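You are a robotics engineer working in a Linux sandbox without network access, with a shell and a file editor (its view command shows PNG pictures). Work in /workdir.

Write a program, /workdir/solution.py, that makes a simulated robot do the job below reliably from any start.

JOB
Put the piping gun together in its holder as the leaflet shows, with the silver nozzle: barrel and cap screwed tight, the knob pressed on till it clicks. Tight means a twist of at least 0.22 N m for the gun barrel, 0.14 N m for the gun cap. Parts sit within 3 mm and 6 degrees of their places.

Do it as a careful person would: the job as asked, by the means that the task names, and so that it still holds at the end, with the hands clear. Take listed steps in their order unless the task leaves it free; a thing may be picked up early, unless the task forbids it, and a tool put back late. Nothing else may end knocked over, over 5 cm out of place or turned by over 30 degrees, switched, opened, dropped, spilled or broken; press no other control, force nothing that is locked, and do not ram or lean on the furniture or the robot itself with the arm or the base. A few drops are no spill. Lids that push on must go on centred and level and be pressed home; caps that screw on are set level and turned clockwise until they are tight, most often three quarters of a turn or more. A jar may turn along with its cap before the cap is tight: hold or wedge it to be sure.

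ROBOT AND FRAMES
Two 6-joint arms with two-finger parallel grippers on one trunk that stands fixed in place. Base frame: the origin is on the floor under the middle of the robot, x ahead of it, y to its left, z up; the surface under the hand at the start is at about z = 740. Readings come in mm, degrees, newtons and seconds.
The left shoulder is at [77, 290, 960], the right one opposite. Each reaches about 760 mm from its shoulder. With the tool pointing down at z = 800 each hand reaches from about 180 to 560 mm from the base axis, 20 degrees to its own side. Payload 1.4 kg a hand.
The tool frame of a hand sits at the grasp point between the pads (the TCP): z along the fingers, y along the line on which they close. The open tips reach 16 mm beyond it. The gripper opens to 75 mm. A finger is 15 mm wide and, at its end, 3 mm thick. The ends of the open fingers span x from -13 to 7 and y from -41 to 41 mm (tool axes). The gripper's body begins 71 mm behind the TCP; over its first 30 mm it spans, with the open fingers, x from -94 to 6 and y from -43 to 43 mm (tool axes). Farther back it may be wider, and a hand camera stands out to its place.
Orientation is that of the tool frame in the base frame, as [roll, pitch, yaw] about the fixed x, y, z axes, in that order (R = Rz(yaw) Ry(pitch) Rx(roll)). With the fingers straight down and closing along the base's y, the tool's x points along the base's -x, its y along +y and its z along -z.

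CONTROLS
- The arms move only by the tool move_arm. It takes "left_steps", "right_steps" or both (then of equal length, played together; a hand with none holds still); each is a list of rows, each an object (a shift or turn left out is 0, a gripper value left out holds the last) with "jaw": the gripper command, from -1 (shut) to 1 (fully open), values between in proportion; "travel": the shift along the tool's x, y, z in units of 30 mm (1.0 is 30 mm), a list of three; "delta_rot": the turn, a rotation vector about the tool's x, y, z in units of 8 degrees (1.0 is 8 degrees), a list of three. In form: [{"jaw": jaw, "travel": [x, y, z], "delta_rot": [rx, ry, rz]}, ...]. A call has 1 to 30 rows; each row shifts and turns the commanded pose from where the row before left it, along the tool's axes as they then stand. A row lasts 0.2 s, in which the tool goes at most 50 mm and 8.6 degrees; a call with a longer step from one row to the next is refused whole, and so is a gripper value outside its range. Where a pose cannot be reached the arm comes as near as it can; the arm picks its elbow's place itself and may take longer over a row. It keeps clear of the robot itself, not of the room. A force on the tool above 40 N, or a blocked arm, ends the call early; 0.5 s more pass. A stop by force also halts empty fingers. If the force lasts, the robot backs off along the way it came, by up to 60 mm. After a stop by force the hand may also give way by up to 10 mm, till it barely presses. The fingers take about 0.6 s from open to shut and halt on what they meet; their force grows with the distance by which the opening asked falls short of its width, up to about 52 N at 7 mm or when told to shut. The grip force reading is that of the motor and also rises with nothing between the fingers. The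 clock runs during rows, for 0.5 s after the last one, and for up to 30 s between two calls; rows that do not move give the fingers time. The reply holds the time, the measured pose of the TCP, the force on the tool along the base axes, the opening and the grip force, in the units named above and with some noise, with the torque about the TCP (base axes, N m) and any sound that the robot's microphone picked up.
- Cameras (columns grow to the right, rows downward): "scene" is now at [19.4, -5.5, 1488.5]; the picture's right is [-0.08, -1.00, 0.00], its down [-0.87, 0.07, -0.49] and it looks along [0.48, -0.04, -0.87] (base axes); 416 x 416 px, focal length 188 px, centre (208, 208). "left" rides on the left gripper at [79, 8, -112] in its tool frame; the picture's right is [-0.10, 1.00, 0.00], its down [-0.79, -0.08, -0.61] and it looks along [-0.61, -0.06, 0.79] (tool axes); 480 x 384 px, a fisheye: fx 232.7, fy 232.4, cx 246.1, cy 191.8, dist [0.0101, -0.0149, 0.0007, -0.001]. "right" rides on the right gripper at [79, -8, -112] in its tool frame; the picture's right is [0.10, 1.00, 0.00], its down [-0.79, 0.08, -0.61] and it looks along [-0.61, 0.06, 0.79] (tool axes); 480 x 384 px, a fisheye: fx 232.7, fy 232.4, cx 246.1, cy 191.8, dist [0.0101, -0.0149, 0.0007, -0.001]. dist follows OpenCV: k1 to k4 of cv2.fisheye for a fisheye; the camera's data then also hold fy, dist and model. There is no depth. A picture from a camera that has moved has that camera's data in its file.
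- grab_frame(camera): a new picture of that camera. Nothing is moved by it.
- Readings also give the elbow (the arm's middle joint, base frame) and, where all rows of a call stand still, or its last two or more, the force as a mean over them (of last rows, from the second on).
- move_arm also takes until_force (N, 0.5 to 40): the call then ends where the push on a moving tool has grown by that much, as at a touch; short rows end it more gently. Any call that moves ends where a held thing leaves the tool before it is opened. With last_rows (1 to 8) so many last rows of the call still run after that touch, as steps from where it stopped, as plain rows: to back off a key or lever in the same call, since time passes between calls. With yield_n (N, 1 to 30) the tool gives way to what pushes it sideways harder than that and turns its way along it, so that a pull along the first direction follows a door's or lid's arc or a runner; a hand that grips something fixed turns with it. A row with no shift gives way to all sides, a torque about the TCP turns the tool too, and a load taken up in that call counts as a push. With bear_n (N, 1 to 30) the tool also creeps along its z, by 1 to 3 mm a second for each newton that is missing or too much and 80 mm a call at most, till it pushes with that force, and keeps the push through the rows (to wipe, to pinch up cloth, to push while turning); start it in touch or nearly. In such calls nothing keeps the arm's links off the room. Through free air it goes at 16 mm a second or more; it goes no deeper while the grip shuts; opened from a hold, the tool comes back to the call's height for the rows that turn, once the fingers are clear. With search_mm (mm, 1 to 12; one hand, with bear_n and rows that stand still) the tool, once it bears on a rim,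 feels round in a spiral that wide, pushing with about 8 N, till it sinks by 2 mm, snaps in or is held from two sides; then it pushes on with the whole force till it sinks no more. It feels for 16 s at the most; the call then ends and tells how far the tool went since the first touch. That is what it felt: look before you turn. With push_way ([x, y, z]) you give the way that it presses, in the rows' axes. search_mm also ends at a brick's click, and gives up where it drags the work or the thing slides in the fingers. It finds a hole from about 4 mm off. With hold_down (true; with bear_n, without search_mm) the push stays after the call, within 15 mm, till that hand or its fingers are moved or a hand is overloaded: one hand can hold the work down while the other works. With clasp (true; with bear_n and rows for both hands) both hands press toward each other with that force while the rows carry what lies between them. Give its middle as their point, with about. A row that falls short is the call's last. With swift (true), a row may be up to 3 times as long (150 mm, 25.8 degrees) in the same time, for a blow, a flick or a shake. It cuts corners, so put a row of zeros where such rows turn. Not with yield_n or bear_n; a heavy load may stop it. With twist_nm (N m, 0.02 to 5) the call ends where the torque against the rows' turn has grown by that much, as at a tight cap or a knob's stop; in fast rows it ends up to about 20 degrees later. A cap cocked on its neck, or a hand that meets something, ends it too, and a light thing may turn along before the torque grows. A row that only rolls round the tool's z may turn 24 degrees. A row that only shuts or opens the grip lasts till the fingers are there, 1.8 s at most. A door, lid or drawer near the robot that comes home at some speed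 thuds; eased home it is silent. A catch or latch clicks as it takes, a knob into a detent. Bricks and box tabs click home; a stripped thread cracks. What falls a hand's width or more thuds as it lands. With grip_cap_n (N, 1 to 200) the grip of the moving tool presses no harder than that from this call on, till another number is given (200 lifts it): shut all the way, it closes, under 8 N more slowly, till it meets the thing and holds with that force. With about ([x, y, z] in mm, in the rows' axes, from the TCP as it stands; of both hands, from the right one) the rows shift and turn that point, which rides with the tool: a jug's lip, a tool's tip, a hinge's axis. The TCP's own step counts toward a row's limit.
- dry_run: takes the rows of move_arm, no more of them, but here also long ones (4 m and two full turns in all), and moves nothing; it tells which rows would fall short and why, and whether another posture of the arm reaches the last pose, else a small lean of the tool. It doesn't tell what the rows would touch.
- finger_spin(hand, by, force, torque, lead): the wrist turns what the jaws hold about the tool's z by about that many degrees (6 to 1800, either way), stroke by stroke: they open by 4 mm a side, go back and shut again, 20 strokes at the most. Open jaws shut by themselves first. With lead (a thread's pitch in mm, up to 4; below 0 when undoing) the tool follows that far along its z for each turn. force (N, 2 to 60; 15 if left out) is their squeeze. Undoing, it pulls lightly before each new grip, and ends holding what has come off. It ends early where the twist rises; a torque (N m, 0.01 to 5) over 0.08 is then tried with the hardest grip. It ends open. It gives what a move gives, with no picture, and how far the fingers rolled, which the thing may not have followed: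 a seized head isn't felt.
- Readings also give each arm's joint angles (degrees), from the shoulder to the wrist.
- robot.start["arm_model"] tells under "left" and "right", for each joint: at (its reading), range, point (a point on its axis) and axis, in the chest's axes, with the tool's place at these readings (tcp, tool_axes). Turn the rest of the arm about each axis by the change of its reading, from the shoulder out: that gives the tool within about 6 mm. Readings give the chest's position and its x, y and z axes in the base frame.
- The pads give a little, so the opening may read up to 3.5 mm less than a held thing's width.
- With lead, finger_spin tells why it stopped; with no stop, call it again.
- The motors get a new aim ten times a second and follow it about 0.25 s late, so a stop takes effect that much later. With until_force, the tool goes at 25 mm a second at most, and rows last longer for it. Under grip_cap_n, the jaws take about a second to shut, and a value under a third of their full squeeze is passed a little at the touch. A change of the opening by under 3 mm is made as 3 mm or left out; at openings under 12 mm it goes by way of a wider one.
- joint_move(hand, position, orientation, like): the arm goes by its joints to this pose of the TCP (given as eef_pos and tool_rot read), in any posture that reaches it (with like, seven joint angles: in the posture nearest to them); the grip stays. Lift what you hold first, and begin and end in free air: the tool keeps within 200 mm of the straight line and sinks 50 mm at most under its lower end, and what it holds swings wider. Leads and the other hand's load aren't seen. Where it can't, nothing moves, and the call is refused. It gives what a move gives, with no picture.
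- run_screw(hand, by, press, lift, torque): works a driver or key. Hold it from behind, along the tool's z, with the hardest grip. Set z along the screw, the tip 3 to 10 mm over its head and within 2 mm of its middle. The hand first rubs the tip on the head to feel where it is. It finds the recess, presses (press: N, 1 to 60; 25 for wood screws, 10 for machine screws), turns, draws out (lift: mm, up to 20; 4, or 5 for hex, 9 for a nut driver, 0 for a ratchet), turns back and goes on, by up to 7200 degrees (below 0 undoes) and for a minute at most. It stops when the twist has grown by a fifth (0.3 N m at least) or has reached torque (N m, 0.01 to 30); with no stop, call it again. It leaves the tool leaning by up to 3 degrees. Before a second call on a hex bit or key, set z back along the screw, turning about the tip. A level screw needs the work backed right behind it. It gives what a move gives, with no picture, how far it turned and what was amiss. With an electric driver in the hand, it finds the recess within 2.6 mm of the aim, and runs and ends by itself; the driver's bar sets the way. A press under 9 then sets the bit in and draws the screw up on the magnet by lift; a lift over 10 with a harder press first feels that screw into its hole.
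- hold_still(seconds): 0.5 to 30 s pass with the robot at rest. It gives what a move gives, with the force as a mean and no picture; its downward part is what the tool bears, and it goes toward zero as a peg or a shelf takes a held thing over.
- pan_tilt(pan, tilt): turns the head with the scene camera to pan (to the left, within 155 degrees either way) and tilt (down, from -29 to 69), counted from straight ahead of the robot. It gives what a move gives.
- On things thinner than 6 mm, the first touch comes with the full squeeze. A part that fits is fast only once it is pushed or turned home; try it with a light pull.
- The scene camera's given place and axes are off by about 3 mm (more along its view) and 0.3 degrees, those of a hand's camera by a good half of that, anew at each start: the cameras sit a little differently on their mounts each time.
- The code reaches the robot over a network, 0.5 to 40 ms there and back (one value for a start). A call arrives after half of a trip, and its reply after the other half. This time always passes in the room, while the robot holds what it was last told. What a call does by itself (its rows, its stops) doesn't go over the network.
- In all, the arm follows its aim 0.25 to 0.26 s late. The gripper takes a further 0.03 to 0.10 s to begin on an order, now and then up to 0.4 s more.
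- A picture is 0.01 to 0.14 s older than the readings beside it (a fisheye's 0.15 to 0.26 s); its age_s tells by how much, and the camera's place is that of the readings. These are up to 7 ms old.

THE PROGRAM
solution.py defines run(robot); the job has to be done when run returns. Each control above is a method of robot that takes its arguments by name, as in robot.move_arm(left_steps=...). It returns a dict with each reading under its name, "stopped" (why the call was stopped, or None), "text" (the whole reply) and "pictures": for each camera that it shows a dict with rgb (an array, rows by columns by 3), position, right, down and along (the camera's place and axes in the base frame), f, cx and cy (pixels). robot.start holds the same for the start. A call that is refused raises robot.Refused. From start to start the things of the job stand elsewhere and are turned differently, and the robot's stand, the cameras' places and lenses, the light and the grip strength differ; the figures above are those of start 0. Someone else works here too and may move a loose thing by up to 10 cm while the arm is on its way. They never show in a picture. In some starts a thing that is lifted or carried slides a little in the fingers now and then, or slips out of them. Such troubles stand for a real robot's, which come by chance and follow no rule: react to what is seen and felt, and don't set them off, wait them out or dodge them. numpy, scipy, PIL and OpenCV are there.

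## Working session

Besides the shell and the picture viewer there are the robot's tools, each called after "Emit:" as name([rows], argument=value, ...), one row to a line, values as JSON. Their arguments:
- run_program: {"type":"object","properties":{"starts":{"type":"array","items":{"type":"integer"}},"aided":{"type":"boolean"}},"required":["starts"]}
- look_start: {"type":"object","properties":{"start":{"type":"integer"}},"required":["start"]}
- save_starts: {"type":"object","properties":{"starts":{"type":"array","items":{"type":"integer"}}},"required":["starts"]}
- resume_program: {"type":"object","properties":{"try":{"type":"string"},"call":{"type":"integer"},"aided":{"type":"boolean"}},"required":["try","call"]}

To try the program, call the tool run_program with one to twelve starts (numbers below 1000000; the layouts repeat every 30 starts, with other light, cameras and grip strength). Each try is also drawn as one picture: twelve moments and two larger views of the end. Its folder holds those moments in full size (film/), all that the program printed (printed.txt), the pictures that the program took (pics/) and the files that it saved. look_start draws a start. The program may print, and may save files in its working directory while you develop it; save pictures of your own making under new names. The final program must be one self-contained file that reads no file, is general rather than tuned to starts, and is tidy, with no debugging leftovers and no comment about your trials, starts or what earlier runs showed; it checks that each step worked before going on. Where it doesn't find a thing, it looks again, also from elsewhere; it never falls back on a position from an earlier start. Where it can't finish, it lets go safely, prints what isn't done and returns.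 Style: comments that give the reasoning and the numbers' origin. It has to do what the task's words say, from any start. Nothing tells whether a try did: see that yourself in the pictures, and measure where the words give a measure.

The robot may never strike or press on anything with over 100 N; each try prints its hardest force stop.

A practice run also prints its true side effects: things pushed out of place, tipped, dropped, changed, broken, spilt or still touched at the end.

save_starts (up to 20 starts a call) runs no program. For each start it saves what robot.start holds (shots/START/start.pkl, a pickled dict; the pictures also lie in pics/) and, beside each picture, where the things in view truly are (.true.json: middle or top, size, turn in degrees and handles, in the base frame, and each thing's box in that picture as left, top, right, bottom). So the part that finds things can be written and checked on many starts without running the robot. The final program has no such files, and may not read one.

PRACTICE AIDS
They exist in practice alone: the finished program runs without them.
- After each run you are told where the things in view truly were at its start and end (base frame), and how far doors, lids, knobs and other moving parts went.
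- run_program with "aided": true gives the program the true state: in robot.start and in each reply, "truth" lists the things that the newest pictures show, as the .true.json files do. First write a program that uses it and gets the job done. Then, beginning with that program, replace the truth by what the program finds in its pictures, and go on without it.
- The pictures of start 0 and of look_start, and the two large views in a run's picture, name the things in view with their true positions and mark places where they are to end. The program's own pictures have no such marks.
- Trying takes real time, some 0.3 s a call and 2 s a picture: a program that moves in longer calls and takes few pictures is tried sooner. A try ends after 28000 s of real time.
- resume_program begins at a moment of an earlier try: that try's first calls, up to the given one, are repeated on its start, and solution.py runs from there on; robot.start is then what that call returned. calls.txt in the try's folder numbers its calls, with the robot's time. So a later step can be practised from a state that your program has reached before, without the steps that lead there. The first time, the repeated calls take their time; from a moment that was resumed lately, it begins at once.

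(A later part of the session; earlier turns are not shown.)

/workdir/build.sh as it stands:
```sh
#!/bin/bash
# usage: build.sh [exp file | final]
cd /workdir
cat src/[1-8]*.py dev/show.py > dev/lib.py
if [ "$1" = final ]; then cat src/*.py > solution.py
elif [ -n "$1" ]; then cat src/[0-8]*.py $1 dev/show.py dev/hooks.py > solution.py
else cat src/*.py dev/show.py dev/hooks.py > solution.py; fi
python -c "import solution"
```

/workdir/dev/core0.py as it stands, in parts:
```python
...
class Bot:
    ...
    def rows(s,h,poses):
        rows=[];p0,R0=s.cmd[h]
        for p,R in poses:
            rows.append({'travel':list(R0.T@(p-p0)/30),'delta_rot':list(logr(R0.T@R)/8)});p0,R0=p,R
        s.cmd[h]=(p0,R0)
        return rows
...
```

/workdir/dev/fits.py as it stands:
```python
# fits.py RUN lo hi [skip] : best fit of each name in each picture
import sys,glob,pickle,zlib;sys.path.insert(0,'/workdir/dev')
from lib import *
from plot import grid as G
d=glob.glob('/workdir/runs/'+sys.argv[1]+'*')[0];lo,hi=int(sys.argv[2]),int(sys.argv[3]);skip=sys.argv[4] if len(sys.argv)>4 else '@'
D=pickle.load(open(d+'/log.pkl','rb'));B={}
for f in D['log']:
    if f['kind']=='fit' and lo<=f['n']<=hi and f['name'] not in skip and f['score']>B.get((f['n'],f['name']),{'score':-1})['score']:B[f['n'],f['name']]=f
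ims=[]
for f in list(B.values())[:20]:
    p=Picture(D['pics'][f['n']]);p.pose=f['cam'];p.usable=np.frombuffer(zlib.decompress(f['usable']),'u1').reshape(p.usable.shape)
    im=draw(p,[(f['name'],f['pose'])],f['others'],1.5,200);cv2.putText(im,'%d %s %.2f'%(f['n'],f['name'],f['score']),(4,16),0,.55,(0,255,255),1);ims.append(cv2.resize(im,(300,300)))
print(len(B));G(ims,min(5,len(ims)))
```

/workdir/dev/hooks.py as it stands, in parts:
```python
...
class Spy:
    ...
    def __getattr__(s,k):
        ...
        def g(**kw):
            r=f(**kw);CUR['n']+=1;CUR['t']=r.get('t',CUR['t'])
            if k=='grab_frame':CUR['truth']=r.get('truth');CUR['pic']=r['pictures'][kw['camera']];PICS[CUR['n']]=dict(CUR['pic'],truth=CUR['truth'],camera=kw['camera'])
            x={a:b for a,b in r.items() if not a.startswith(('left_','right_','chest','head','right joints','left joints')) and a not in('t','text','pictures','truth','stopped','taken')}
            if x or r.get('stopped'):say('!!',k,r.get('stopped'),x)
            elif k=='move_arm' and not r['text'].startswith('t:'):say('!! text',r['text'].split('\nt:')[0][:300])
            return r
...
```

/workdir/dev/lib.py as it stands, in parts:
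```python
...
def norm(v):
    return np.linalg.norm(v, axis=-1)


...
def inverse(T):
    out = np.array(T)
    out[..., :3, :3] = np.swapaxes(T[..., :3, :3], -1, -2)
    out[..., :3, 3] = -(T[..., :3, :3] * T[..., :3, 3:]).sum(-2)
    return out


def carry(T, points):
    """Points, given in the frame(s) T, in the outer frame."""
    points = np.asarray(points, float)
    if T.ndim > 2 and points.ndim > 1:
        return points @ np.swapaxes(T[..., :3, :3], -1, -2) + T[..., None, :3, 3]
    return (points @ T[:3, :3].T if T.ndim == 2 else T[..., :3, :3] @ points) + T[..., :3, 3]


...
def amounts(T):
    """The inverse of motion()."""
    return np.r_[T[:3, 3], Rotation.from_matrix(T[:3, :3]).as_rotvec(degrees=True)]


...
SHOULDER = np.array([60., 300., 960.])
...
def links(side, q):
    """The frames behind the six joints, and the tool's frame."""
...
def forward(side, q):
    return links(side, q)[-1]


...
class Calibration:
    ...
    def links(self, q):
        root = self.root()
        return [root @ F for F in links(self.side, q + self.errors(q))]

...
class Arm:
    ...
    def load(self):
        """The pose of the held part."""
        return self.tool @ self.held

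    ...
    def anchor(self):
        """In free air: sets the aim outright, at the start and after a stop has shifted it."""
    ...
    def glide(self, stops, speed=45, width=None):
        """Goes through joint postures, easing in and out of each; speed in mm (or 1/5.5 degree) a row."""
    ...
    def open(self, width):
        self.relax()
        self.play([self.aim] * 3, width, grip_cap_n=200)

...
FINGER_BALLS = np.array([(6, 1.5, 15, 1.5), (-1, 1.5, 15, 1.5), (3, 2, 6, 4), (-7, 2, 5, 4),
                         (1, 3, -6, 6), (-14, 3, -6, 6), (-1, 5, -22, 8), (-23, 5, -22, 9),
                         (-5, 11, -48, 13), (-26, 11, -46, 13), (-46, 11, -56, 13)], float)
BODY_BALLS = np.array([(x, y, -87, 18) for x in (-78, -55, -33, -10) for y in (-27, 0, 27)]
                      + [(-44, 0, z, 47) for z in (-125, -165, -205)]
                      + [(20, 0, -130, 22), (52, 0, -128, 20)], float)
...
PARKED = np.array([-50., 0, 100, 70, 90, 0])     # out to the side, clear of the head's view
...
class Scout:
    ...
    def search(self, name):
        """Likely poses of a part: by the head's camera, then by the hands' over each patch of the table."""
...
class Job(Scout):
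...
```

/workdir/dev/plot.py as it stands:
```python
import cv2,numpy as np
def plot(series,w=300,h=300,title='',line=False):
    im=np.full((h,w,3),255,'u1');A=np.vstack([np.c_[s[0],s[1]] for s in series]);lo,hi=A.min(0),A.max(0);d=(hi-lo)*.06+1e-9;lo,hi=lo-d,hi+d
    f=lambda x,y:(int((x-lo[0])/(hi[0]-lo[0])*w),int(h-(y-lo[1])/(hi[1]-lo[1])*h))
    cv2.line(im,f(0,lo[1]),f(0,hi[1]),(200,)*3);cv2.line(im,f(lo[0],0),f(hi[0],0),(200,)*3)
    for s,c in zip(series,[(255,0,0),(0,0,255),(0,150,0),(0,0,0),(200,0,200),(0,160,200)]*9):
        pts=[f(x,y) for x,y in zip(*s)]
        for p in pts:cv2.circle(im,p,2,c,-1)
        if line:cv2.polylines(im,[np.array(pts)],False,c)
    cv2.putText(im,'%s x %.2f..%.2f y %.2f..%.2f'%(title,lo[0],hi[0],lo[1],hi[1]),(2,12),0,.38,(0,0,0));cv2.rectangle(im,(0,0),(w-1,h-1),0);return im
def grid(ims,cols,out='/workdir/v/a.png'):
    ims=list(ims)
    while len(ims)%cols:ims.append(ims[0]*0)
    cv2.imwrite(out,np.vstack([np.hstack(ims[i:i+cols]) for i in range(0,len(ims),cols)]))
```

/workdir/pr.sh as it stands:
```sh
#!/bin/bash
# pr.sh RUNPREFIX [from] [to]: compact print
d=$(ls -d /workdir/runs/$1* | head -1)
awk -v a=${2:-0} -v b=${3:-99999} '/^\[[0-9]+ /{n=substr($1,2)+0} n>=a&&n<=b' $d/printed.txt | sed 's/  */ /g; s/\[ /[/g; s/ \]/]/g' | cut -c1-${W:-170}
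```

View /workdir/runs/021_start0/film.png

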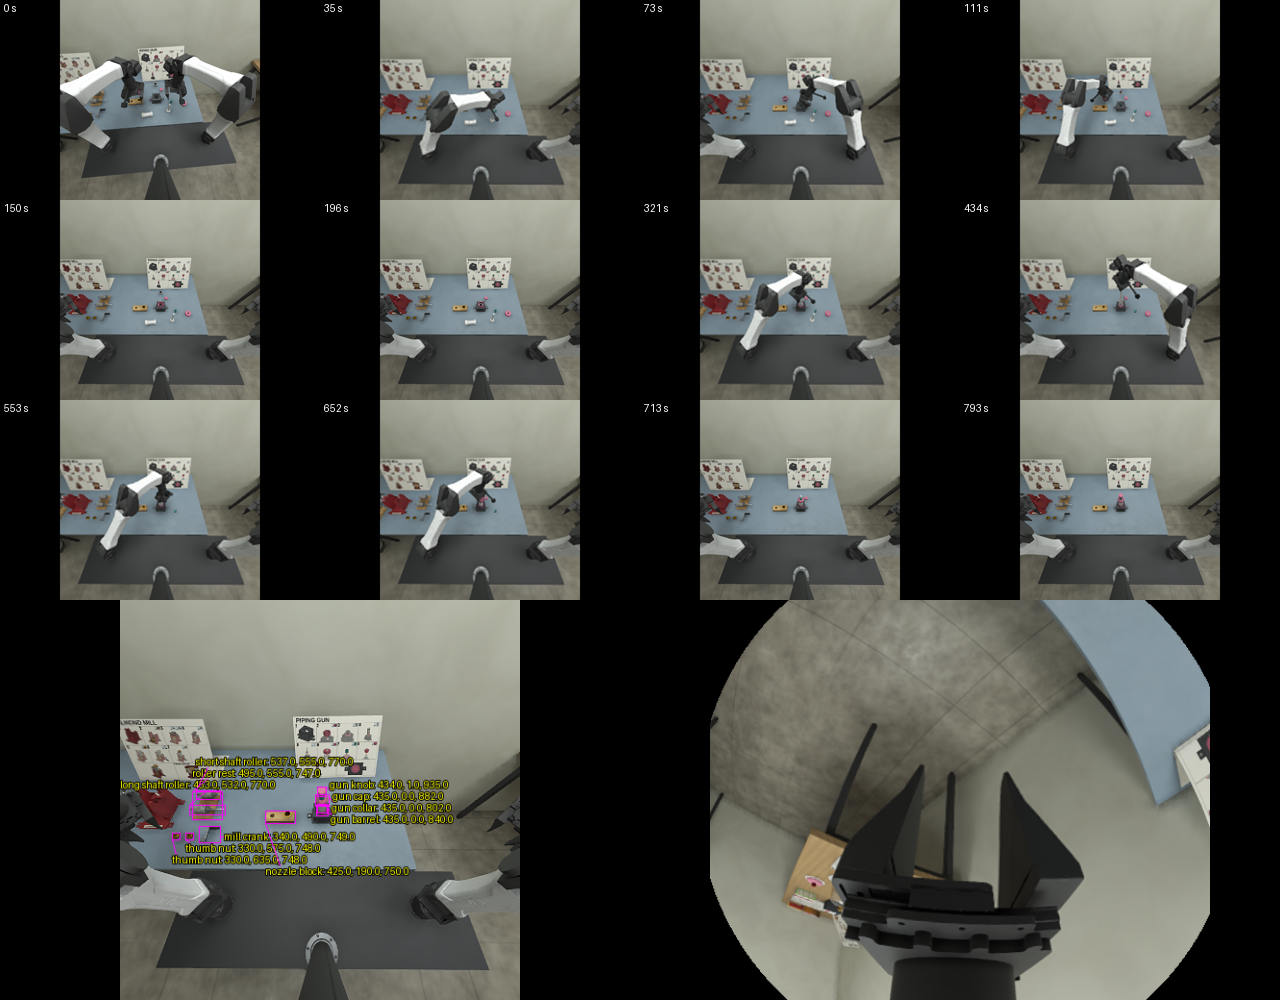

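```bash
cd /workdir && ./pr.sh 021_start1 30 75 | grep -v 'tilt 90\|SNAP' | cut -c1-130 | head -50; python dev/fits.py 021_start1 30 120 holder
```

```text
[30 82] fit holder 0.84 d [-0.48 -1.47 -1.02 -0.13 0.07 -0.08] mid [386.1 53.4 767.8] tilt 0.1 
[32 85] fit holder 0.80 d [1.55 -0.88 0.22 0.03 -0.13 -0.11] mid [388. 53.9 769.1] tilt 0.1 
[34 92] fit holder 0.84 d [1. -1.18 0.57 -0.08 -0.15 -0.01] mid [387.4 53.7 769.4] tilt 0.2 
[34 92] > add collar
[34 92] > find collar
[34 92] > survey
[38 101] > inspect collar
[39 105] !! move_arm None {'left hand out of reach, approached as far as the arm can': "row 10 (row 10: the arm would meet the rob
[40 105] fit collar 0.56 d [-0.53 -0.62 -0.02 0. 0.02 1.82] mid [220.4 277.8 751.] tilt 0.0 [217.0, 272.0, 752.0] yaw 170.0 tilt 0
[40 105] fit collar 0.62 d [-1.41 -1.29 0.06 0.03 -0.04 -2.09] mid [220.5 277.8 750.9] tilt 180.0 [217.0, 272.0, 752.0] yaw 170.0 
[40 105] fit collar 0.56 d [0.07 1.12 -0.04 0. 0.02 1.85] mid [220.4 277.8 751.] tilt 0.0 [217.0, 272.0, 752.0] yaw 170.0 tilt 0
[40 105] < inspect True
[40 105] > pick collar
[40 105] > turning_grip collar
[40 105] < turning_grip TROUBLE the collar lies where no grip takes it
[40 105] < pick TROUBLE the collar lies where no grip takes it
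[40 105] < add TROUBLE the collar lies where no grip takes it
Trouble: the collar lies where no grip takes it.
[40 105] > recover collar
[43 109] > add collar
[43 109] > find collar
[43 109] > survey
[46 112] > inspect collar
[47 116] !! move_arm None {'left hand out of reach, approached as far as the arm can': "row 12 (row 12: the arm would meet the rob
[48 116] fit collar 0.52 d [-0.15 -0.04 0.01 0.05 0.01 2.05] mid [219.4 278.3 751.] tilt 0.1 [217.0, 272.0, 752.0] yaw 170.0 tilt 
[48 116] fit collar 0.56 d [0.13 -0.3 0.1 -0. -0.04 -2.01] mid [219.6 278.1 750.9] tilt 180.0 [217.0, 272.0, 752.0] yaw 170.0 tilt
[48 116] fit collar 0.51 d [0.59 -0.55 0.02 0.05 0.01 2.17] mid [219.4 278.3 751.] tilt 0.1 [217.0, 272.0, 752.0] yaw 170.0 tilt 0
[48 116] fit collar 0.29 d [-0.61 -0.94 -0.35 0.69 -0.49 0.01] mid [218.7 283.5 764.6] tilt 89.9 [217.0, 272.0, 752.0] yaw 170.0 t
[48 116] < inspect True
[48 116] > pick collar
[48 116] > turning_grip collar
[48 116] < turning_grip TROUBLE the collar lies where no grip takes it
[48 116] < pick TROUBLE the collar lies where no grip takes it
[48 116] < add TROUBLE the collar lies where no grip takes it
Trouble: the collar lies where no grip takes it.
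[48 116] > recover collar
[51 120] > add collar
[51 120] > find collar
[51 120] > survey
[54 124] > inspect collar
[55 128] !! move_arm None {'left hand out of reach, approached as far as the arm can': "row 11 (row 11: the arm would meet the rob
[56 128] fit collar 0.63 d [0.89 -1.32 -0.05 0.04 0.03 1.54] mid [220.8 278. 751.] tilt 0.0 [217.0, 272.0, 752.0] yaw 170.0 tilt 0
[56 128] fit collar 0.66 d [0.01 -1.51 0.13 0.01 -0.04 -1.54] mid [220.9 278. 750.9] tilt 180.0 [217.0, 272.0, 752.0] yaw 170.0 ti
[56 128] fit collar 0.64 d [-0.06 -0.69 -0.06 0.04 0.03 1.47] mid [220.8 278. 750.9] tilt 0.0 [217.0, 272.0, 752.0] yaw 170.0 tilt
[56 128] < inspect True
[56 128] > pick collar
[56 128] > turning_grip collar
[56 128] < turning_grip TROUBLE the collar lies where no grip takes it
[56 128] < pick TROUBLE the collar lies where no grip takes it
[56 128] < add TROUBLE the collar lies where no grip takes it
10
```

View /workdir/v/a.png

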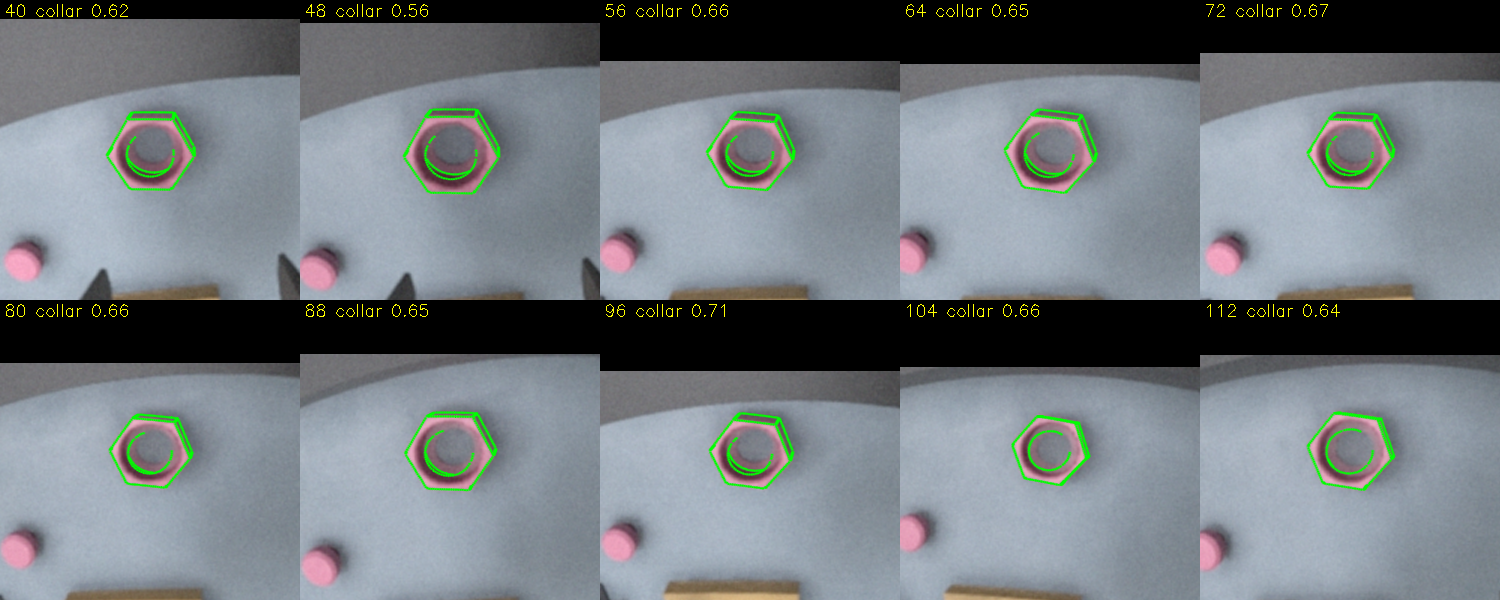

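```bash
cd /workdir && grep -h '!!' runs/021*/printed.txt | cut -c1-260; cat dev/show.py dev/plot.py
```

```text
[532 782] !! move_arm None {'heard': 'snap'}
[39 105] !! move_arm None {'left hand out of reach, approached as far as the arm can': "row 10 (row 10: the arm would meet the robot's body; short by 15.0 mm and 4.0 degrees)"}
[47 116] !! move_arm None {'left hand out of reach, approached as far as the arm can': "row 12 (row 12: the arm would meet the robot's body; short by 3.0 mm and 1.0 degrees)"}
[55 128] !! move_arm None {'left hand out of reach, approached as far as the arm can': "row 11 (row 11: the arm would meet the robot's body; short by 17.0 mm and 4.0 degrees)"}
[95 186] !! move_arm None {'left hand out of reach, approached as far as the arm can': "row 12 (row 12: the arm would meet the robot's body; short by 11.0 mm and 3.0 degrees)"}
[107 202] !! move_arm None {'left hand out of reach, approached as far as the arm can': 'row 3 (row 3: joint 4 at its end (1 is at the shoulder); short by 10.0 mm and 2.0 degrees)'}
[232 370] !! move_arm stopped in row 6 (left hand): the held thing left the tool; the commanded pose is now the measured one {'stopped in row 6 (left hand)': 'the held thing left the tool; the commanded pose is now the measured one'}
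[545 819] !! move_arm None {'heard': 'snap'}
def draw(pic,items,others={},scale=3,box=None,gamma=.75):
    im=(255*(np.clip(pic.rgb[...,::-1],0,255)/255)**gamma).astype('u1');im=cv2.resize(im,None,fx=scale,fy=scale,interpolation=cv2.INTER_CUBIC);U=[np.zeros((0,2))]
    for (name,T),col in zip(items,[(0,255,0),(0,255,255),(255,0,0),(0,0,255)]*5):
        P=pic.in_sight(name,T,others)[0];uv=(pic.pixels(carry(T,P))+.5)*scale-.5;U.append(uv)
        for u in uv:cv2.circle(im,tuple(np.round(u*16).astype(int)),10,col,-1,cv2.LINE_AA,4)
    if box:
        U=np.vstack(U);c=((U.min(0)+U.max(0))/2 if len(U) else np.array([240,100])*scale).astype(int);b=int(box*scale);im=cv2.copyMakeBorder(im,b,b,b,b,0);im=im[c[1]+b//2:c[1]+b//2+b,c[0]+b//2:c[0]+b//2+b]
    return im
import cv2,numpy as np
def plot(series,w=300,h=300,title='',line=False):
    im=np.full((h,w,3),255,'u1');A=np.vstack([np.c_[s[0],s[1]] for s in series]);lo,hi=A.min(0),A.max(0);d=(hi-lo)*.06+1e-9;lo,hi=lo-d,hi+d
    f=lambda x,y:(int((x-lo[0])/(hi[0]-lo[0])*w),int(h-(y-lo[1])/(hi[1]-lo[1])*h))
    cv2.line(im,f(0,lo[1]),f(0,hi[1]),(200,)*3);cv2.line(im,f(lo[0],0),f(hi[0],0),(200,)*3)
    for s,c in zip(series,[(255,0,0),(0,0,255),(0,150,0),(0,0,0),(200,0,200),(0,160,200)]*9):
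        pts=[f(x,y) for x,y in zip(*s)]
        for p in pts:cv2.circle(im,p,2,c,-1)
        if line:cv2.polylines(im,[np.array(pts)],False,c)
    cv2.putText(im,'%s x %.2f..%.2f y %.2f..%.2f'%(title,lo[0],hi[0],lo[1],hi[1]),(2,12),0,.38,(0,0,0));cv2.rectangle(im,(0,0),(w-1,h-1),0);return im
def grid(ims,cols,out='/workdir/v/a.png'):
    ims=list(ims)
    while len(ims)%cols:ims.append(ims[0]*0)
    cv2.imwrite(out,np.vstack([np.hstack(ims[i:i+cols]) for i in range(0,len(ims),cols)]))
```

```bash
cd /workdir && ./pr.sh 021_start2 225 262 | cut -c1-150; python - <<'E'
import pickle,numpy as np
np.set_printoptions(precision=1,suppress=True,linewidth=200)
D=pickle.load(open('/workdir/runs/021_start1/log.pkl','rb'))
for m in D['log']:
    if m['kind']=='move' and m['n'] in (39,43,47,55,63,71,79,87,95,103,105,106,107,111):print(m['n'],m['q'],m['aim'],m['tool'][:3,3])
E
```

```text
[226 355] < stroke 150.00 -0.06
[227 360] > stroke left barrel 150.00 45 18 0.12
[230 365] twist 0.08 Mz 0.21 yaw 85.6 lag 1.2 [1. -0.6 127.2] [1.5, -2.8, 4.6] 39.70 14.50
[231 368] twist -0.02 Mz 0.11 yaw 40.0 lag 0.5 [7.1 -9.5 125.3] [-3.2, 2.2, -0.1] 37.50 16.10
[232 370] !! move_arm stopped in row 6 (left hand): the held thing left the tool; the commanded pose is now the measured one {'stopped in row 6 (left 
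[232 370] < stroke TROUBLE stopped in row 6 (left hand): the held thing left the tool; the commanded pose is now the measured one
[232 370] < fasten TROUBLE stopped in row 6 (left hand): the held thing left the tool; the commanded pose is now the measured one
[232 370] < add TROUBLE stopped in row 6 (left hand): the held thing left the tool; the commanded pose is now the measured one
Trouble: stopped in row 6 (left hand): the held thing left the tool; the commanded pose is now the measured one.
[232 370] > recover barrel
[235 374] > add barrel
[235 374] SNAP 
[235 374] > confirm barrel 68
[239 387] fit holder 0.70 d [-0.58 0.07 -0.24 0.03 0.05 0.01] mid [488.6 -5.5 768.6] tilt 0.1 
[239 387] fit barrel 0.40 d [-0.56 -1.04 -0.1 -0.64 0.28 -0.] mid [488.8 -6.1 839.9] tilt 0.7 [485.0, 0.0, 840.0] yaw 130.0 tilt 0
[241 388] fit holder 0.70 d [-0.03 -0.13 0.03 0.03 -0.02 0.01] mid [489.1 -5.7 768.9] tilt 0.0 
[241 388] fit barrel 0.46 d [-0.71 -1.22 0.23 -0.74 0.23 -0.] mid [488.6 -6.2 840.2] tilt 0.8 [485.0, 0.0, 840.0] yaw 130.0 tilt 0
[241 388] < confirm True
[241 388] > fasten barrel
[244 401] fit holder 0.74 d [-0.24 0.32 -0.28 0.04 0.04 0.01] mid [489. -5.2 768.6] tilt 0.1 
[246 405] > stroke left barrel 150.00 45 18 0.12
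[248 410] twist 0.28 Mz 0.38 yaw 86.9 lag 2.5 [3.3 -0.9 126.1] [3.3, -2.7, 3.8] 39.70 18.00
[250 413] < stroke 45 0.28
[251 414] > stroke left barrel 50 2 45 0.50
[254 418] twist 0.16 Mz 0.29 yaw 129.2 lag 1.7 [1.3 0. 129.1] [2.3, -3.6, 6.2] 39.40 43.60
[255 419] twist 0.35 Mz 0.65 yaw 128.5 lag 3.0 [0.4 0.6 129.4] [2.1, -3.2, 7.2] 39.40 43.90
[256 420] twist 0.46 Mz 0.68 yaw 127.1 lag 3.7 [0.4 0.7 129.3] [1.4, -2.2, 4.9] 39.40 43.70
[257 420] twist 0.54 Mz 0.84 yaw 125.6 lag 4.2 [0.1 0.2 129.6] [3.0, -4.5, 4.7] 39.40 43.60
[259 423] < stroke 8 0.54
[261 427] > confirm barrel 57.50 left
[262 427] fit holder 0.76 d [-0.01 -0.04 0.5 -0.02 -0.01 -0.02] mid [489.2 -5.6 769.3] tilt 0.0 
[262 427] fit barrel 0.53 d [-0.03 0.46 -1.12 1.41 1.16 0.] mid [490. -6.2 836.9] tilt 1.8 [485.0, 0.0, 840.0] yaw 124.0 tilt 0
[262 427] < confirm True
The barrel is in place.
[262 427] > add plunger
[262 427] SNAP 
[262 427] > find plunger
[262 427] > survey
39 [  1.9 -12.9 139.8  45.5  90.9  -0.5] [ 10.  -15.1 145.7  41.8  91.3  -0.7] [241.7 301.6 873.9]
43 [-11.5 -11.2 120.5  62.8  90.8   0.8] [ -5.4 -13.9 126.   60.   90.7  -0.2] [266.4 346.2 950.3]
47 [  2.1 -10.6 142.2  39.8  90.9  -0.3] [ 10.8 -12.3 148.5  35.4  91.3  -0.7] [247.4 300.9 857.1]
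55 [ -3.8 -19.2 140.   44.7  90.9   0.2] [ 12.  -25.5 153.5  36.9  91.1  -1.1] [251.7 318.8 890.2]
63 [ -6.  -14.1 139.7  41.9  91.2   1.5] [  9.9 -18.5 152.7  33.   91.4   0.3] [258.8 326.6 877.3]
71 [ -3.5 -17.1 138.6  46.1  90.6  -2. ] [ 12.8 -22.6 151.5  38.3  90.8  -2.7] [251.7 318.8 890.4]
79 [ -4.7 -12.2 132.3  50.7  90.9   0.3] [ 11.7 -18.2 146.1  42.2  91.3  -0.5] [261.1 322.7 902.4]
87 [ -3.5  -6.8 134.5  44.9  90.7  -2.6] [ 12.9 -10.7 147.8  34.8  91.   -3.2] [267.  320.8 875.8]
95 [ -8.3 -23.1 138.9  48.   90.7  -0. ] [ 10.4 -32.5 155.2  40.1  90.8  -2.1] [246.7 332.3 905.6]
103 [ -8.7  -2.4 122.4  58.1  91.    3.2] [ 10.4  -8.7 139.7  46.1  91.4   1.7] [274.6 336.2 912.1]
105 [-24.6   4.6 104.5  69.5  90.9   6.7] [ -8.7  -2.4 122.4  58.   90.9   3.2] [295.6 405.5 959. ]
106 [-24.7   4.9 104.1  70.1  90.9   6.7] [ -8.7  -2.4 122.4  58.   90.9   3.2] [294.7 405.6 959.9]
107 [-36.2  12.4  79.8  87.6  90.9  10.4] [-24.7   4.9  93.9  80.3  90.9   6.7] [ 294.7  463.2 1028.6]
111 [ -5.2  -0.1 127.9  50.5  90.9   2.6] [ 10.4  -5.6 139.8  43.6  91.3   1.8] [273.4 323.8 880.1]
```

```bash
cd /workdir && ls exp | tail -5; cat > exp/e30.py <<'E'


def run(robot):
    import pickle
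    job=Job(robot);arm=job.arms[0];rng=np.random.default_rng(1);out=[]
    for a in job.arms:a.anchor()
    job.arms[1].glide([PARKED])
    arm.glide([np.array([0,10,100,70,90,0.])])
    q0=arm.aim
    for k in range(420):
        while 1:
            q=rng.uniform((-70,-50,105,-60,40,-100),(95,50,172,86,140,100))
            T=forward(1,q)
            if 750<T[2,3]<1150 and T[2,2]<.2:break
        Q=np.linspace(q0,q,31);T=forward(1,Q);rows=[]
        for A,B in zip(T,T[1:]):
            x=amounts(inverse(A)@B);rows.append({"travel":list(x[:3]/30),"delta_rot":list(x[3:]/8)})
        r=robot.dry_run(left_steps=rows)
        out.append((Q,r['text']))
        if k<4:print(r['text'][:400])
    pickle.dump(out,open('dry.pkl','wb'))
E
./build.sh exp/e30.py; sed -i "s/if x or r.get('stopped'):say/if k=='dry_run':pass\n            elif x or r.get('stopped'):say/" dev/hooks.py; ./build.sh exp/e30.py
```

```text
e5.py
e6.py
e7.py
e8.py
e9.py
```

Emit:
run_program(starts=[0], aided=true)

```text
start 0: the program ran to its end; ended at 25 s after 424 calls; force stops 0; side effects: none; picture: runs/022_start0/film.png
truly, at the start (base frame, mm): gun collar middle [531.0, 153.0, 752.0], turned -13.0 degrees; round nozzle middle [599.0, 1.0, 757.0], turned -54.0 degrees; gun plunger middle [312.0, -96.0, 807.0], turned -128.0 degrees; dose sleeve middle [398.0, -134.0, 751.0], turned -141.0 degrees; gun barrel middle [290.0, 85.0, 760.0], turned -85.0 degrees; gun cap middle [374.0, -243.0, 749.0], turned 12.0 degrees; gun knob middle [538.0, -53.0, 752.0], turned -97.0 degrees; star nozzle middle [425.0, 154.0, 762.0], turned -90.0 degrees; nozzle block middle [425.0, 190.0, 750.0], turned -90.0 degrees; mill crank middle [340.0, 490.0, 749.0], turned 0.0 degrees
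truly, at the end (base frame, mm): gun collar middle [531.0, 153.0, 752.0], turned -13.0 degrees; round nozzle middle [599.0, 1.0, 757.0], turned -54.0 degrees; gun plunger middle [312.0, -96.0, 807.0], turned -128.0 degrees; dose sleeve middle [398.0, -134.0, 751.0], turned -141.0 degrees; gun barrel middle [290.0, 85.0, 760.0], turned -85.0 degrees; gun cap middle [374.0, -243.0, 749.0], turned 12.0 degrees; gun knob middle [538.0, -53.0, 752.0], turned -97.0 degrees; nozzle block middle [425.0, 190.0, 750.0], turned -90.0 degrees; star nozzle middle [425.0, 154.0, 762.0], turned -90.0 degrees; mill crank middle [340.0, 490.0, 749.0], turned 0.0 degrees; long shaft roller middle [453.0, 532.0, 770.0], turned 16.0 degrees; thumb nut middle [330.0, 575.0, 748.0], turned -90.0 degrees; roller rest middle [495.0, 555.0, 747.0], turned -90.0 degrees; short shaft roller middle [537.0, 555.0, 770.0], turned 1.0 degrees; thumb nut middle [330.0, 635.0, 748.0], turned -90.0 degrees
left hand would fall short: row 29, 30 (row 29: the arm would meet the robot's body; short by 5.0 mm and 2.0 degrees; no clear posture reaches the last pose from here)
every row is in reach
every row is in reach
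left hand would fall short: row 20, 21, 22, 23, 24, 25, 26, 27, 28, 29, 30 (row 20: the arm would meet the robot's body; short by 18.0 mm and 2.0 degrees; no clear posture reaches the last pose from here)
[424 8] cpu 1.29
```

```bash
cd /workdir && cat > dev/t_self.py <<'E'
import sys,pickle,re,collections;sys.path.insert(0,'/workdir/dev')
from lib import *
from plot import plot,grid as G
np.set_printoptions(precision=1,suppress=True,linewidth=200)
D=pickle.load(open('/workdir/runs/022_start0/dry.pkl','rb'))
ok=[];bad=[];why=collections.Counter()
for Q,t in D:
    m=re.search(r'\(row (\d+): ([^;]*)',t)
    if not m:ok+=list(Q[15:]);continue
    k=int(m[1]);why[m[2]]+=1;ok+=list(Q[max(1,k-6):k])
    if 'body' in m[2]:bad.append(Q[k])
ok=np.array(ok);bad=np.array(bad);print(why,len(ok),len(bad))
def seg(P,a,b):
    a=a[...,None,:];b=b[...,None,:];t=np.clip(((P-a)*(b-a)).sum(-1)/((b-a)**2).sum(-1),0,1);return norm(P-a-t[...,None]*(b-a))
def feats(q):
    F=links(1,q);balls=np.vstack([FINGER_BALLS+[0,37,0,0],(FINGER_BALLS+[0,37,0,0])*[1,-1,1,1],BODY_BALLS,[85,8,-120,24]])
    P=carry(F[-1],balls[:,:3]);sh=F[1][...,:3,3];el=F[2][...,:3,3];base=np.broadcast_to(SHOULDER,sh.shape)
    d1=(seg(P,sh,el)-balls[:,3]);d2=(seg(P,base,base-[0,0,220])-balls[:,3]);d3=seg(P,base*[0,0,1]-[0,0,220],base*[0,0,1]+[0,0,500])-balls[:,3]
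    return np.c_[d1.min(1),d2.min(1),d3.min(1)],np.c_[d1.argmin(1),d2.argmin(1),d3.argmin(1)]
fo,_=feats(ok);fb,ib=feats(bad)
G([plot([(fo[:,0],fo[:,1]),(fb[:,0],fb[:,1])],600,600),plot([(fo[:,:2].min(1),fo[:,2]),(fb[:,:2].min(1),fb[:,2])],600,600)],2)
i=np.argsort(-fb[:,:2].min(1))[:14];print(np.c_[bad[i],fb[i],ib[i]])
print(feats(np.array([[1.9,-12.9,139.8,45.5,90.9,0],[2.1,-10.6,142.2,39.8,90,0],[-3.8,-19.2,140,44.7,90,0],[-8.3,-23.1,138.9,48,90,0]]))[0])
E
python dev/t_self.py
```

```text
Counter({"the arm would meet the robot's body": 152}) 5200 152
[[ 69.7  33.5 111.  -22.8 123.4  56.3 245.7 347.5 144.5  36.   36.   36. ]
 [ 63.7  31.8 111.7   6.4 122.8  64.4 240.2 328.5 161.3  36.   36.   39. ]
 [ 75.3  29.8 104.7  19.2  97.4  64.7 234.8 342.8  76.5  36.   36.   39. ]
 [ 59.9  28.7 110.5  43.3  77.6 -42.5 219.6 245.2 152.8  36.   39.   21. ]
 [ 58.6  29.7 128.5  -5.2  65.1  77.2 215.1 268.6  78.7  36.   36.   39. ]
 [ 84.2 -11.  134.6 -14.9  42.7 -12.  212.8 252.2   2.3  36.   36.   28. ]
 [ 59.1  18.3 127.5  10.3  67.4  62.7 210.  262.   67.4  36.   39.   39. ]
 [ 63.7  21.1 126.9  20.7  87.6  62.  203.8 251.6  51.3  36.   39.   39. ]
 [ 77.3  11.6 138.9 -31.9  54.  -33.  201.2 242.7  67.5  36.   36.   22. ]
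 [ 70.1  12.8 131.2  20.9 123.2 -78.8 197.3 240.9  91.7  36.   36.   36. ]
 [ 60.1  10.5 119.   55.7  86.6  77.4 195.5 212.4  53.1   8.    8.   39. ]
 [ 54.3  14.7 139.7 -10.1  57.1 -80.8 190.  226.1 156.2  36.   36.   22. ]
 [ 57.8  19.  138.6  -3.5  90.4 -61.9 184.9 223.5 168.7  36.   36.   36. ]
 [ 65.3  17.3 138.6   1.7 105.4 -34.7 183.8 192.3 123.9  36.   39.   36. ]]
[[ 41.   60.4 313.1]
 [ 41.5  61.4 313.7]
 [ 41.5  60.3 318.7]
 [ 40.3  58.8 320.3]]
```

View /workdir/v/a.png

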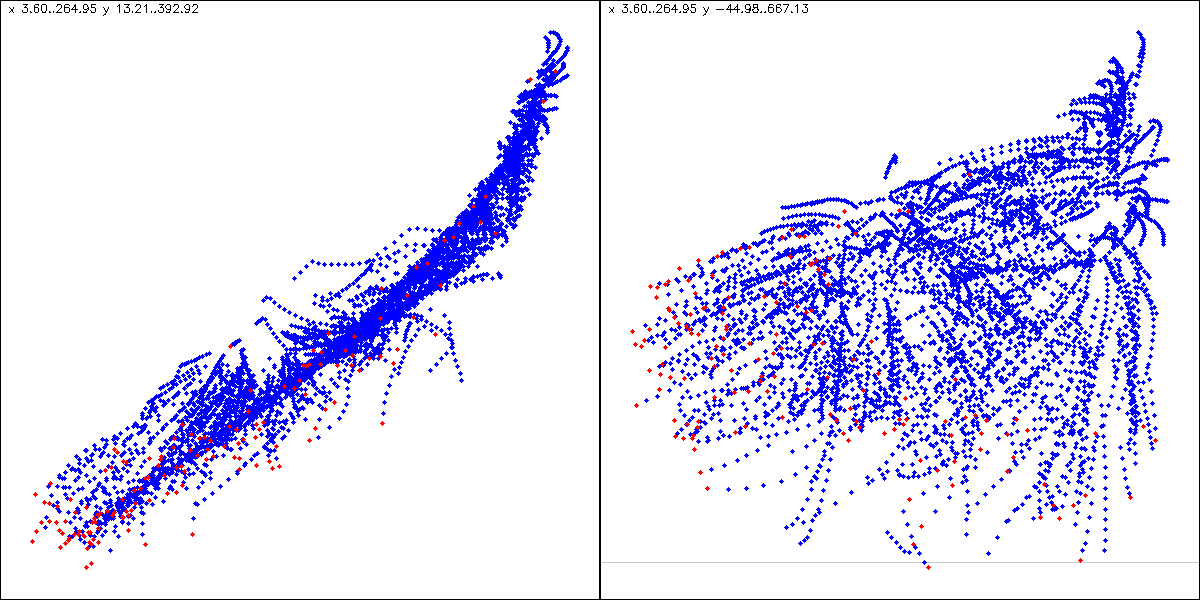

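```bash
cd /workdir && cat >> dev/t_self.py <<'E'
def low(q):
    F=links(1,q);balls=np.vstack([FINGER_BALLS+[0,37,0,0],(FINGER_BALLS+[0,37,0,0])*[1,-1,1,1],BODY_BALLS,[85,8,-120,24]])
    P=carry(F[-1],balls[:,:3]);P[...,2]-=balls[:,3];return P[np.arange(len(q)),P[...,2].argmin(1)]
lo,lb=low(ok),low(bad);far=fb[:,:2].min(1)>60
print(np.c_[bad,fb,lb][far][:45:2])
hi=lb[:,2]>800;ho=lo[:,2]>800
G([plot([(lo[:,0],lo[:,2]),(lb[far,0],lb[far,2])],500,500),plot([(lo[lo[:,2]<790,0],lo[lo[:,2]<790,1]),(lb[far,0],lb[far,1])],500,500),plot([(fo[ho,0],fo[ho,1]),(fb[hi,0],fb[hi,1])],500,500)],3)
E
python dev/t_self.py | tail -24
```

```text
 [ 40.3  58.8 320.3]]
[[  14.    43.9  114.2   78.2   71.8  -14.8   79.1  110.   247.6  294.4  233.2  808.5]
 [ -28.9   23.9  132.2   60.4   70.5   38.3  105.6  103.1  329.3  236.8  267.1  824.6]
 [  86.2   -9.2  124.    63.9   53.7   45.2  140.2  171.2   20.3  -38.5  120.1  951.5]
 [ -30.7   29.4  122.    60.9   91.6   11.9   83.3  124.4  385.6  213.6  342.9  803.7]
 [  26.8   35.4  120.8   55.5   58.1  -49.   160.2  158.6  216.6  209.5  172.1  753.4]
 [ -29.    24.9  119.7   72.7   91.3  -32.7  114.9  115.8  389.9  167.4  427.8  840.3]
 [  63.7   21.1  126.9   20.7   87.6   62.   203.8  251.6   51.3  157.8   26.   768.2]
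 [  31.6   23.6  120.5   75.7  100.1   28.6   79.7  115.4  220.3  163.7  210.5  848.2]
 [  33.7   25.   131.6   49.5   90.1  -43.2  138.3  114.   240.6  231.3  255.4  769.8]
 [ -23.7   22.6  138.3   67.1   64.1   53.    80.3   81.   270.3  240.2  299.7  841.6]
 [  75.3   29.8  104.7   19.2   97.4   64.7  234.8  342.8   76.5  164.6 -118.6  802.7]
 [ -41.5    4.7  132.2   58.4  102.3   46.2  103.7  122.9  360.2  207.5  406.8  830.2]
 [  46.2    6.   133.4   62.    70.9  -28.4   66.9   89.9  161.2  150.1  194.7  836.4]
 [ -30.7   13.9  140.3   22.5   61.5  -36.3  149.4  138.   415.7  285.   394.7  757.6]
 [  45.    28.   126.7   55.8  101.8   40.1  115.4  124.   166.3  161.5  171.9  772.9]
 [ -24.1   33.3  118.2   80.1   74.8  -36.2  101.6  110.5  341.   177.7  359.8  837.9]
 [  -8.6   31.5  127.2   70.9  116.9   50.7   93.5  102.2  296.8  159.4  345.9  805.4]
 [ -15.1  -33.3  152.3   54.6   80.6   57.5   61.    69.7  226.8  159.6  280.2  857.7]
 [  40.7  -24.3  159.4   20.6   86.   -43.6   94.2  108.2  204.5  188.3  181.5  809.4]
 [  49.1   34.9  107.9   43.    54.3   13.2  169.7  210.6  152.8  188.8   23.9  785.4]
 [   2.5    9.8  154.9   -1.7   77.1   28.7  120.8  100.6  259.7  260.4  260.2  738.2]
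 [  37.2   14.6  128.    52.7   81.5   54.4  156.7  161.4  150.5  188.    97.7  818. ]
 [  19.4   30.   127.6   63.6  110.4  -14.5   80.6   97.3  308.6  162.4  304.7  826.9]]
```

View /workdir/v/a.png

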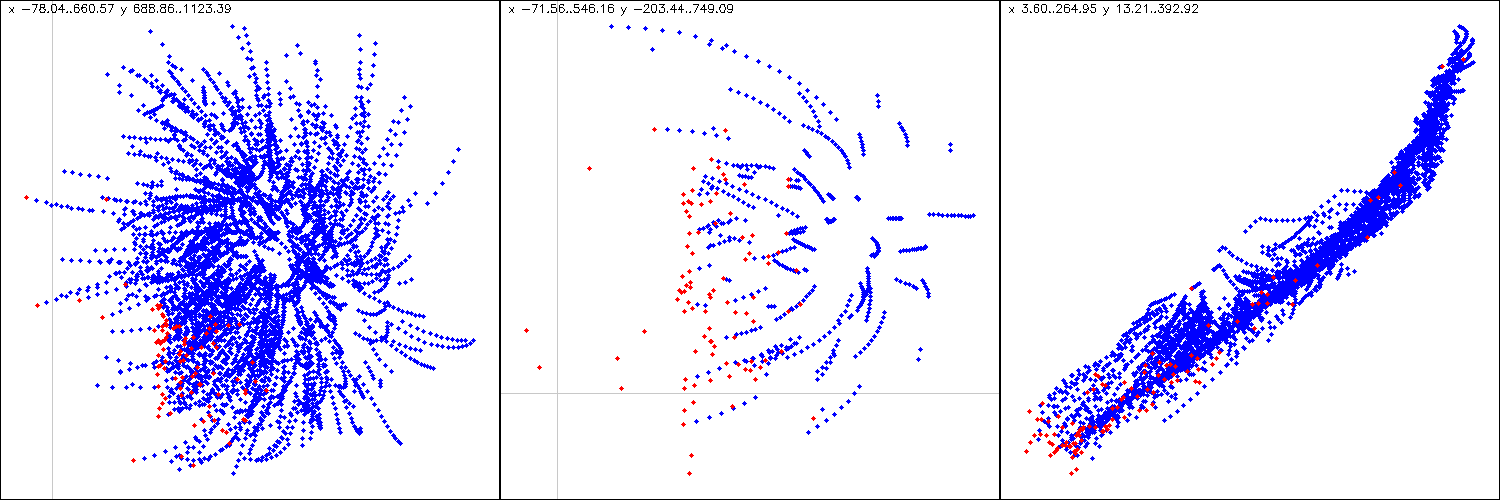

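```bash
cd /workdir && python - <<'E'
import pickle,re
D=pickle.load(open('/workdir/runs/022_start0/dry.pkl','rb'))
import numpy as np
np.set_printoptions(precision=1,suppress=True,linewidth=200)
n=0
for Q,t in D:
    m=re.search(r'\(row (\d+): ([^;]*)',t)
    if m and n<16:
        k=int(m[1]);n+=1;print(Q[k],re.sub(r"the arm would meet the robot's body|left hand would fall short: ",'',t)[:150])
E
```

```text
[ 14.   43.9 114.2  78.2  71.8 -14.8] row 29, 30 (row 29: ; short by 5.0 mm and 2.0 degrees; no clear posture reaches the last pose from here)
[ 59.1  18.3 127.5  10.3  67.4  62.7] row 20, 21, 22, 23, 24, 25, 26, 27, 28, 29, 30 (row 20: ; short by 18.0 mm and 2.0 degrees; no clear posture reaches the last pose from here)
[-28.9  23.9 132.2  60.4  70.5  38.3] row 19, 20, 21, 22, 23, 24, 25, 26, 27, 28, 29, 30 (row 19: ; short by 4.0 mm and 2.0 degrees; no clear posture reaches the last pose from here)
[-24.3 -22.8 139.5  67.3 113.8  -3.6] row 19, 20, 21, 22, 23, 24, 25, 26, 27, 28, 29, 30 (row 19: ; short by 6.0 mm and 1.0 degrees; no clear posture reaches the last pose from here)
[-20.7  12.4 135.4  76.4  69.   -2.1] row 18, 19, 20, 21, 22, 23, 24, 25, 26, 27, 28, 29, 30 (row 18: ; short by 10.0 mm and 3.0 degrees; no clear posture reaches the last pose from here)
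[ 42.2  18.2 127.1  61.1  94.5  39. ] row 14, 15, 16, 17, 18, 19, 20, 21, 22, 23, 24, 25, 26, 27, 28, 29, 30 (row 14: ; short by 15.0 mm and 2.0 degrees; no clear posture reaches the last 
[ 86.2  -9.2 124.   63.9  53.7  45.2] row 29, 30 (row 29: ; short by 8.0 mm and 1.0 degrees; no clear posture reaches the last pose from here; it does with the tool turned by [-9.0, 10.0, 
[ 63.2 -12.5 141.3  42.3 110.4  17.4] row 20, 21, 22, 23, 24, 25, 26, 27, 28, 29, 30 (row 20: ; short by 8.0 mm and 2.0 degrees; no clear posture reaches the last pose from here)
[ 67.3  22.4 142.3 -12.1 116.4 -46.4] row 28, 29, 30 (row 28: ; short by 4.0 mm and 1.0 degrees; no clear posture reaches the last pose from here)
[-30.7  29.4 122.   60.9  91.6  11.9] row 16, 17, 18, 19, 20, 21, 22, 23, 24, 25, 26, 27, 28, 29, 30 (row 16: ; short by 8.0 mm and 2.0 degrees; no clear posture reaches the last pose from
[ 55.4  22.4 131.7  65.8 117.8 -60.5] row 19, 20, 21, 22, 23, 24, 25, 26, 27, 28, 29, 30 (row 19: ; short by 1.0 mm and 3.0 degrees; no clear posture reaches the last pose from here)
[ 26.8  35.4 120.8  55.5  58.1 -49. ] row 22, 23, 24, 25, 26, 27, 28, 29, 30 (row 22: ; short by 12.0 mm and 3.0 degrees; no clear posture reaches the last pose from here)
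[ 80.5  -2.8 155.  -39.7  79.7  10.9] row 27, 28, 29, 30 (row 27: ; short by 7.0 mm and 1.0 degrees; no clear posture reaches the last pose from here; it does with the tool turned by [8.0,
[ 40.7 -26.3 145.3  63.4  65.3  19.5] row 23, 24, 25, 26, 27, 28, 29, 30 (row 23: ; short by 5.0 mm and 1.0 degrees; no clear posture reaches the last pose from here)
[-29.   24.9 119.7  72.7  91.3 -32.7] row 25, 26, 27, 28, 29, 30 (row 25: ; short by 4.0 mm and 1.0 degrees; no clear posture reaches the last pose from here)
[ 40.5 -22.9 136.3  63.2 115.4  19.7] row 18, 19, 20, 21, 22, 23, 24, 25, 26, 27, 28, 29, 30 (row 18: ; short by 4.0 mm and 1.0 degrees; no clear posture reaches the last pose from here)
```

```bash
cd /workdir && cat >> dev/t_self.py <<'E'
balls=np.vstack([FINGER_BALLS+[0,37,0,0],(FINGER_BALLS+[0,37,0,0])*[1,-1,1,1],BODY_BALLS,[85,8,-120,24]])
def box(q,X0,Z0):
    P=carry(links(1,q)[-1],balls[:,:3]);return (np.hypot(np.maximum(P[...,0]-X0,0),np.maximum(P[...,2]-Z0,0))-balls[:,3]).min(1)
R=[]
for X0 in range(120,175,5):
  for Z0 in range(820,900,5):
    a,b=box(ok,X0,Z0),box(bad,X0,Z0);s=fb[:,0]>48;th=np.percentile(b[s],93);R.append(((a<th).sum(),X0,Z0,th))
print(sorted(R)[:6]);_,X0,Z0,_=sorted(R)[0]
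a,b=box(ok,X0,Z0),box(bad,X0,Z0);s=(a<100)|(fo[:,0]<100)
G([plot([(a[s],fo[s,0]),(b,fb[:,0])],600,600)],1)
s=(b>20)&(fb[:,0]>45);print(np.c_[bad,fb,b][s])
E
python dev/t_self.py | tail -24 | grep -A30 '^\[(' 
```

```text
[(np.int64(228), 170, 885, np.float64(-4.0)), (np.int64(241), 125, 840, np.float64(42.21370523567504)), (np.int64(244), 170, 880, np.float64(-3.8408935630294723)), (np.int64(246), 120, 835, np.float64(48.533047945635474)), (np.int64(250), 120, 830, np.float64(51.71920971884339)), (np.int64(251), 125, 830, np.float64(48.585184278999634))]
[[ 86.2  -9.2 124.   63.9  53.7  45.2 140.2 171.2  20.3  66.5]
 [  0.9 -15.7 138.9  76.5 114.3 -34.4  45.3  62.3 318.4  34.8]
 [ 48.  -22.9 135.7  76.   92.4  53.   46.6  66.4 166.4  21.8]
 [ 84.2 -11.  134.6 -14.9  42.7 -12.  212.8 252.2   2.3  65. ]
 [ -0.4 -18.  147.2  76.7 137.  -22.8  57.   65.2 294.6  48.1]]
```

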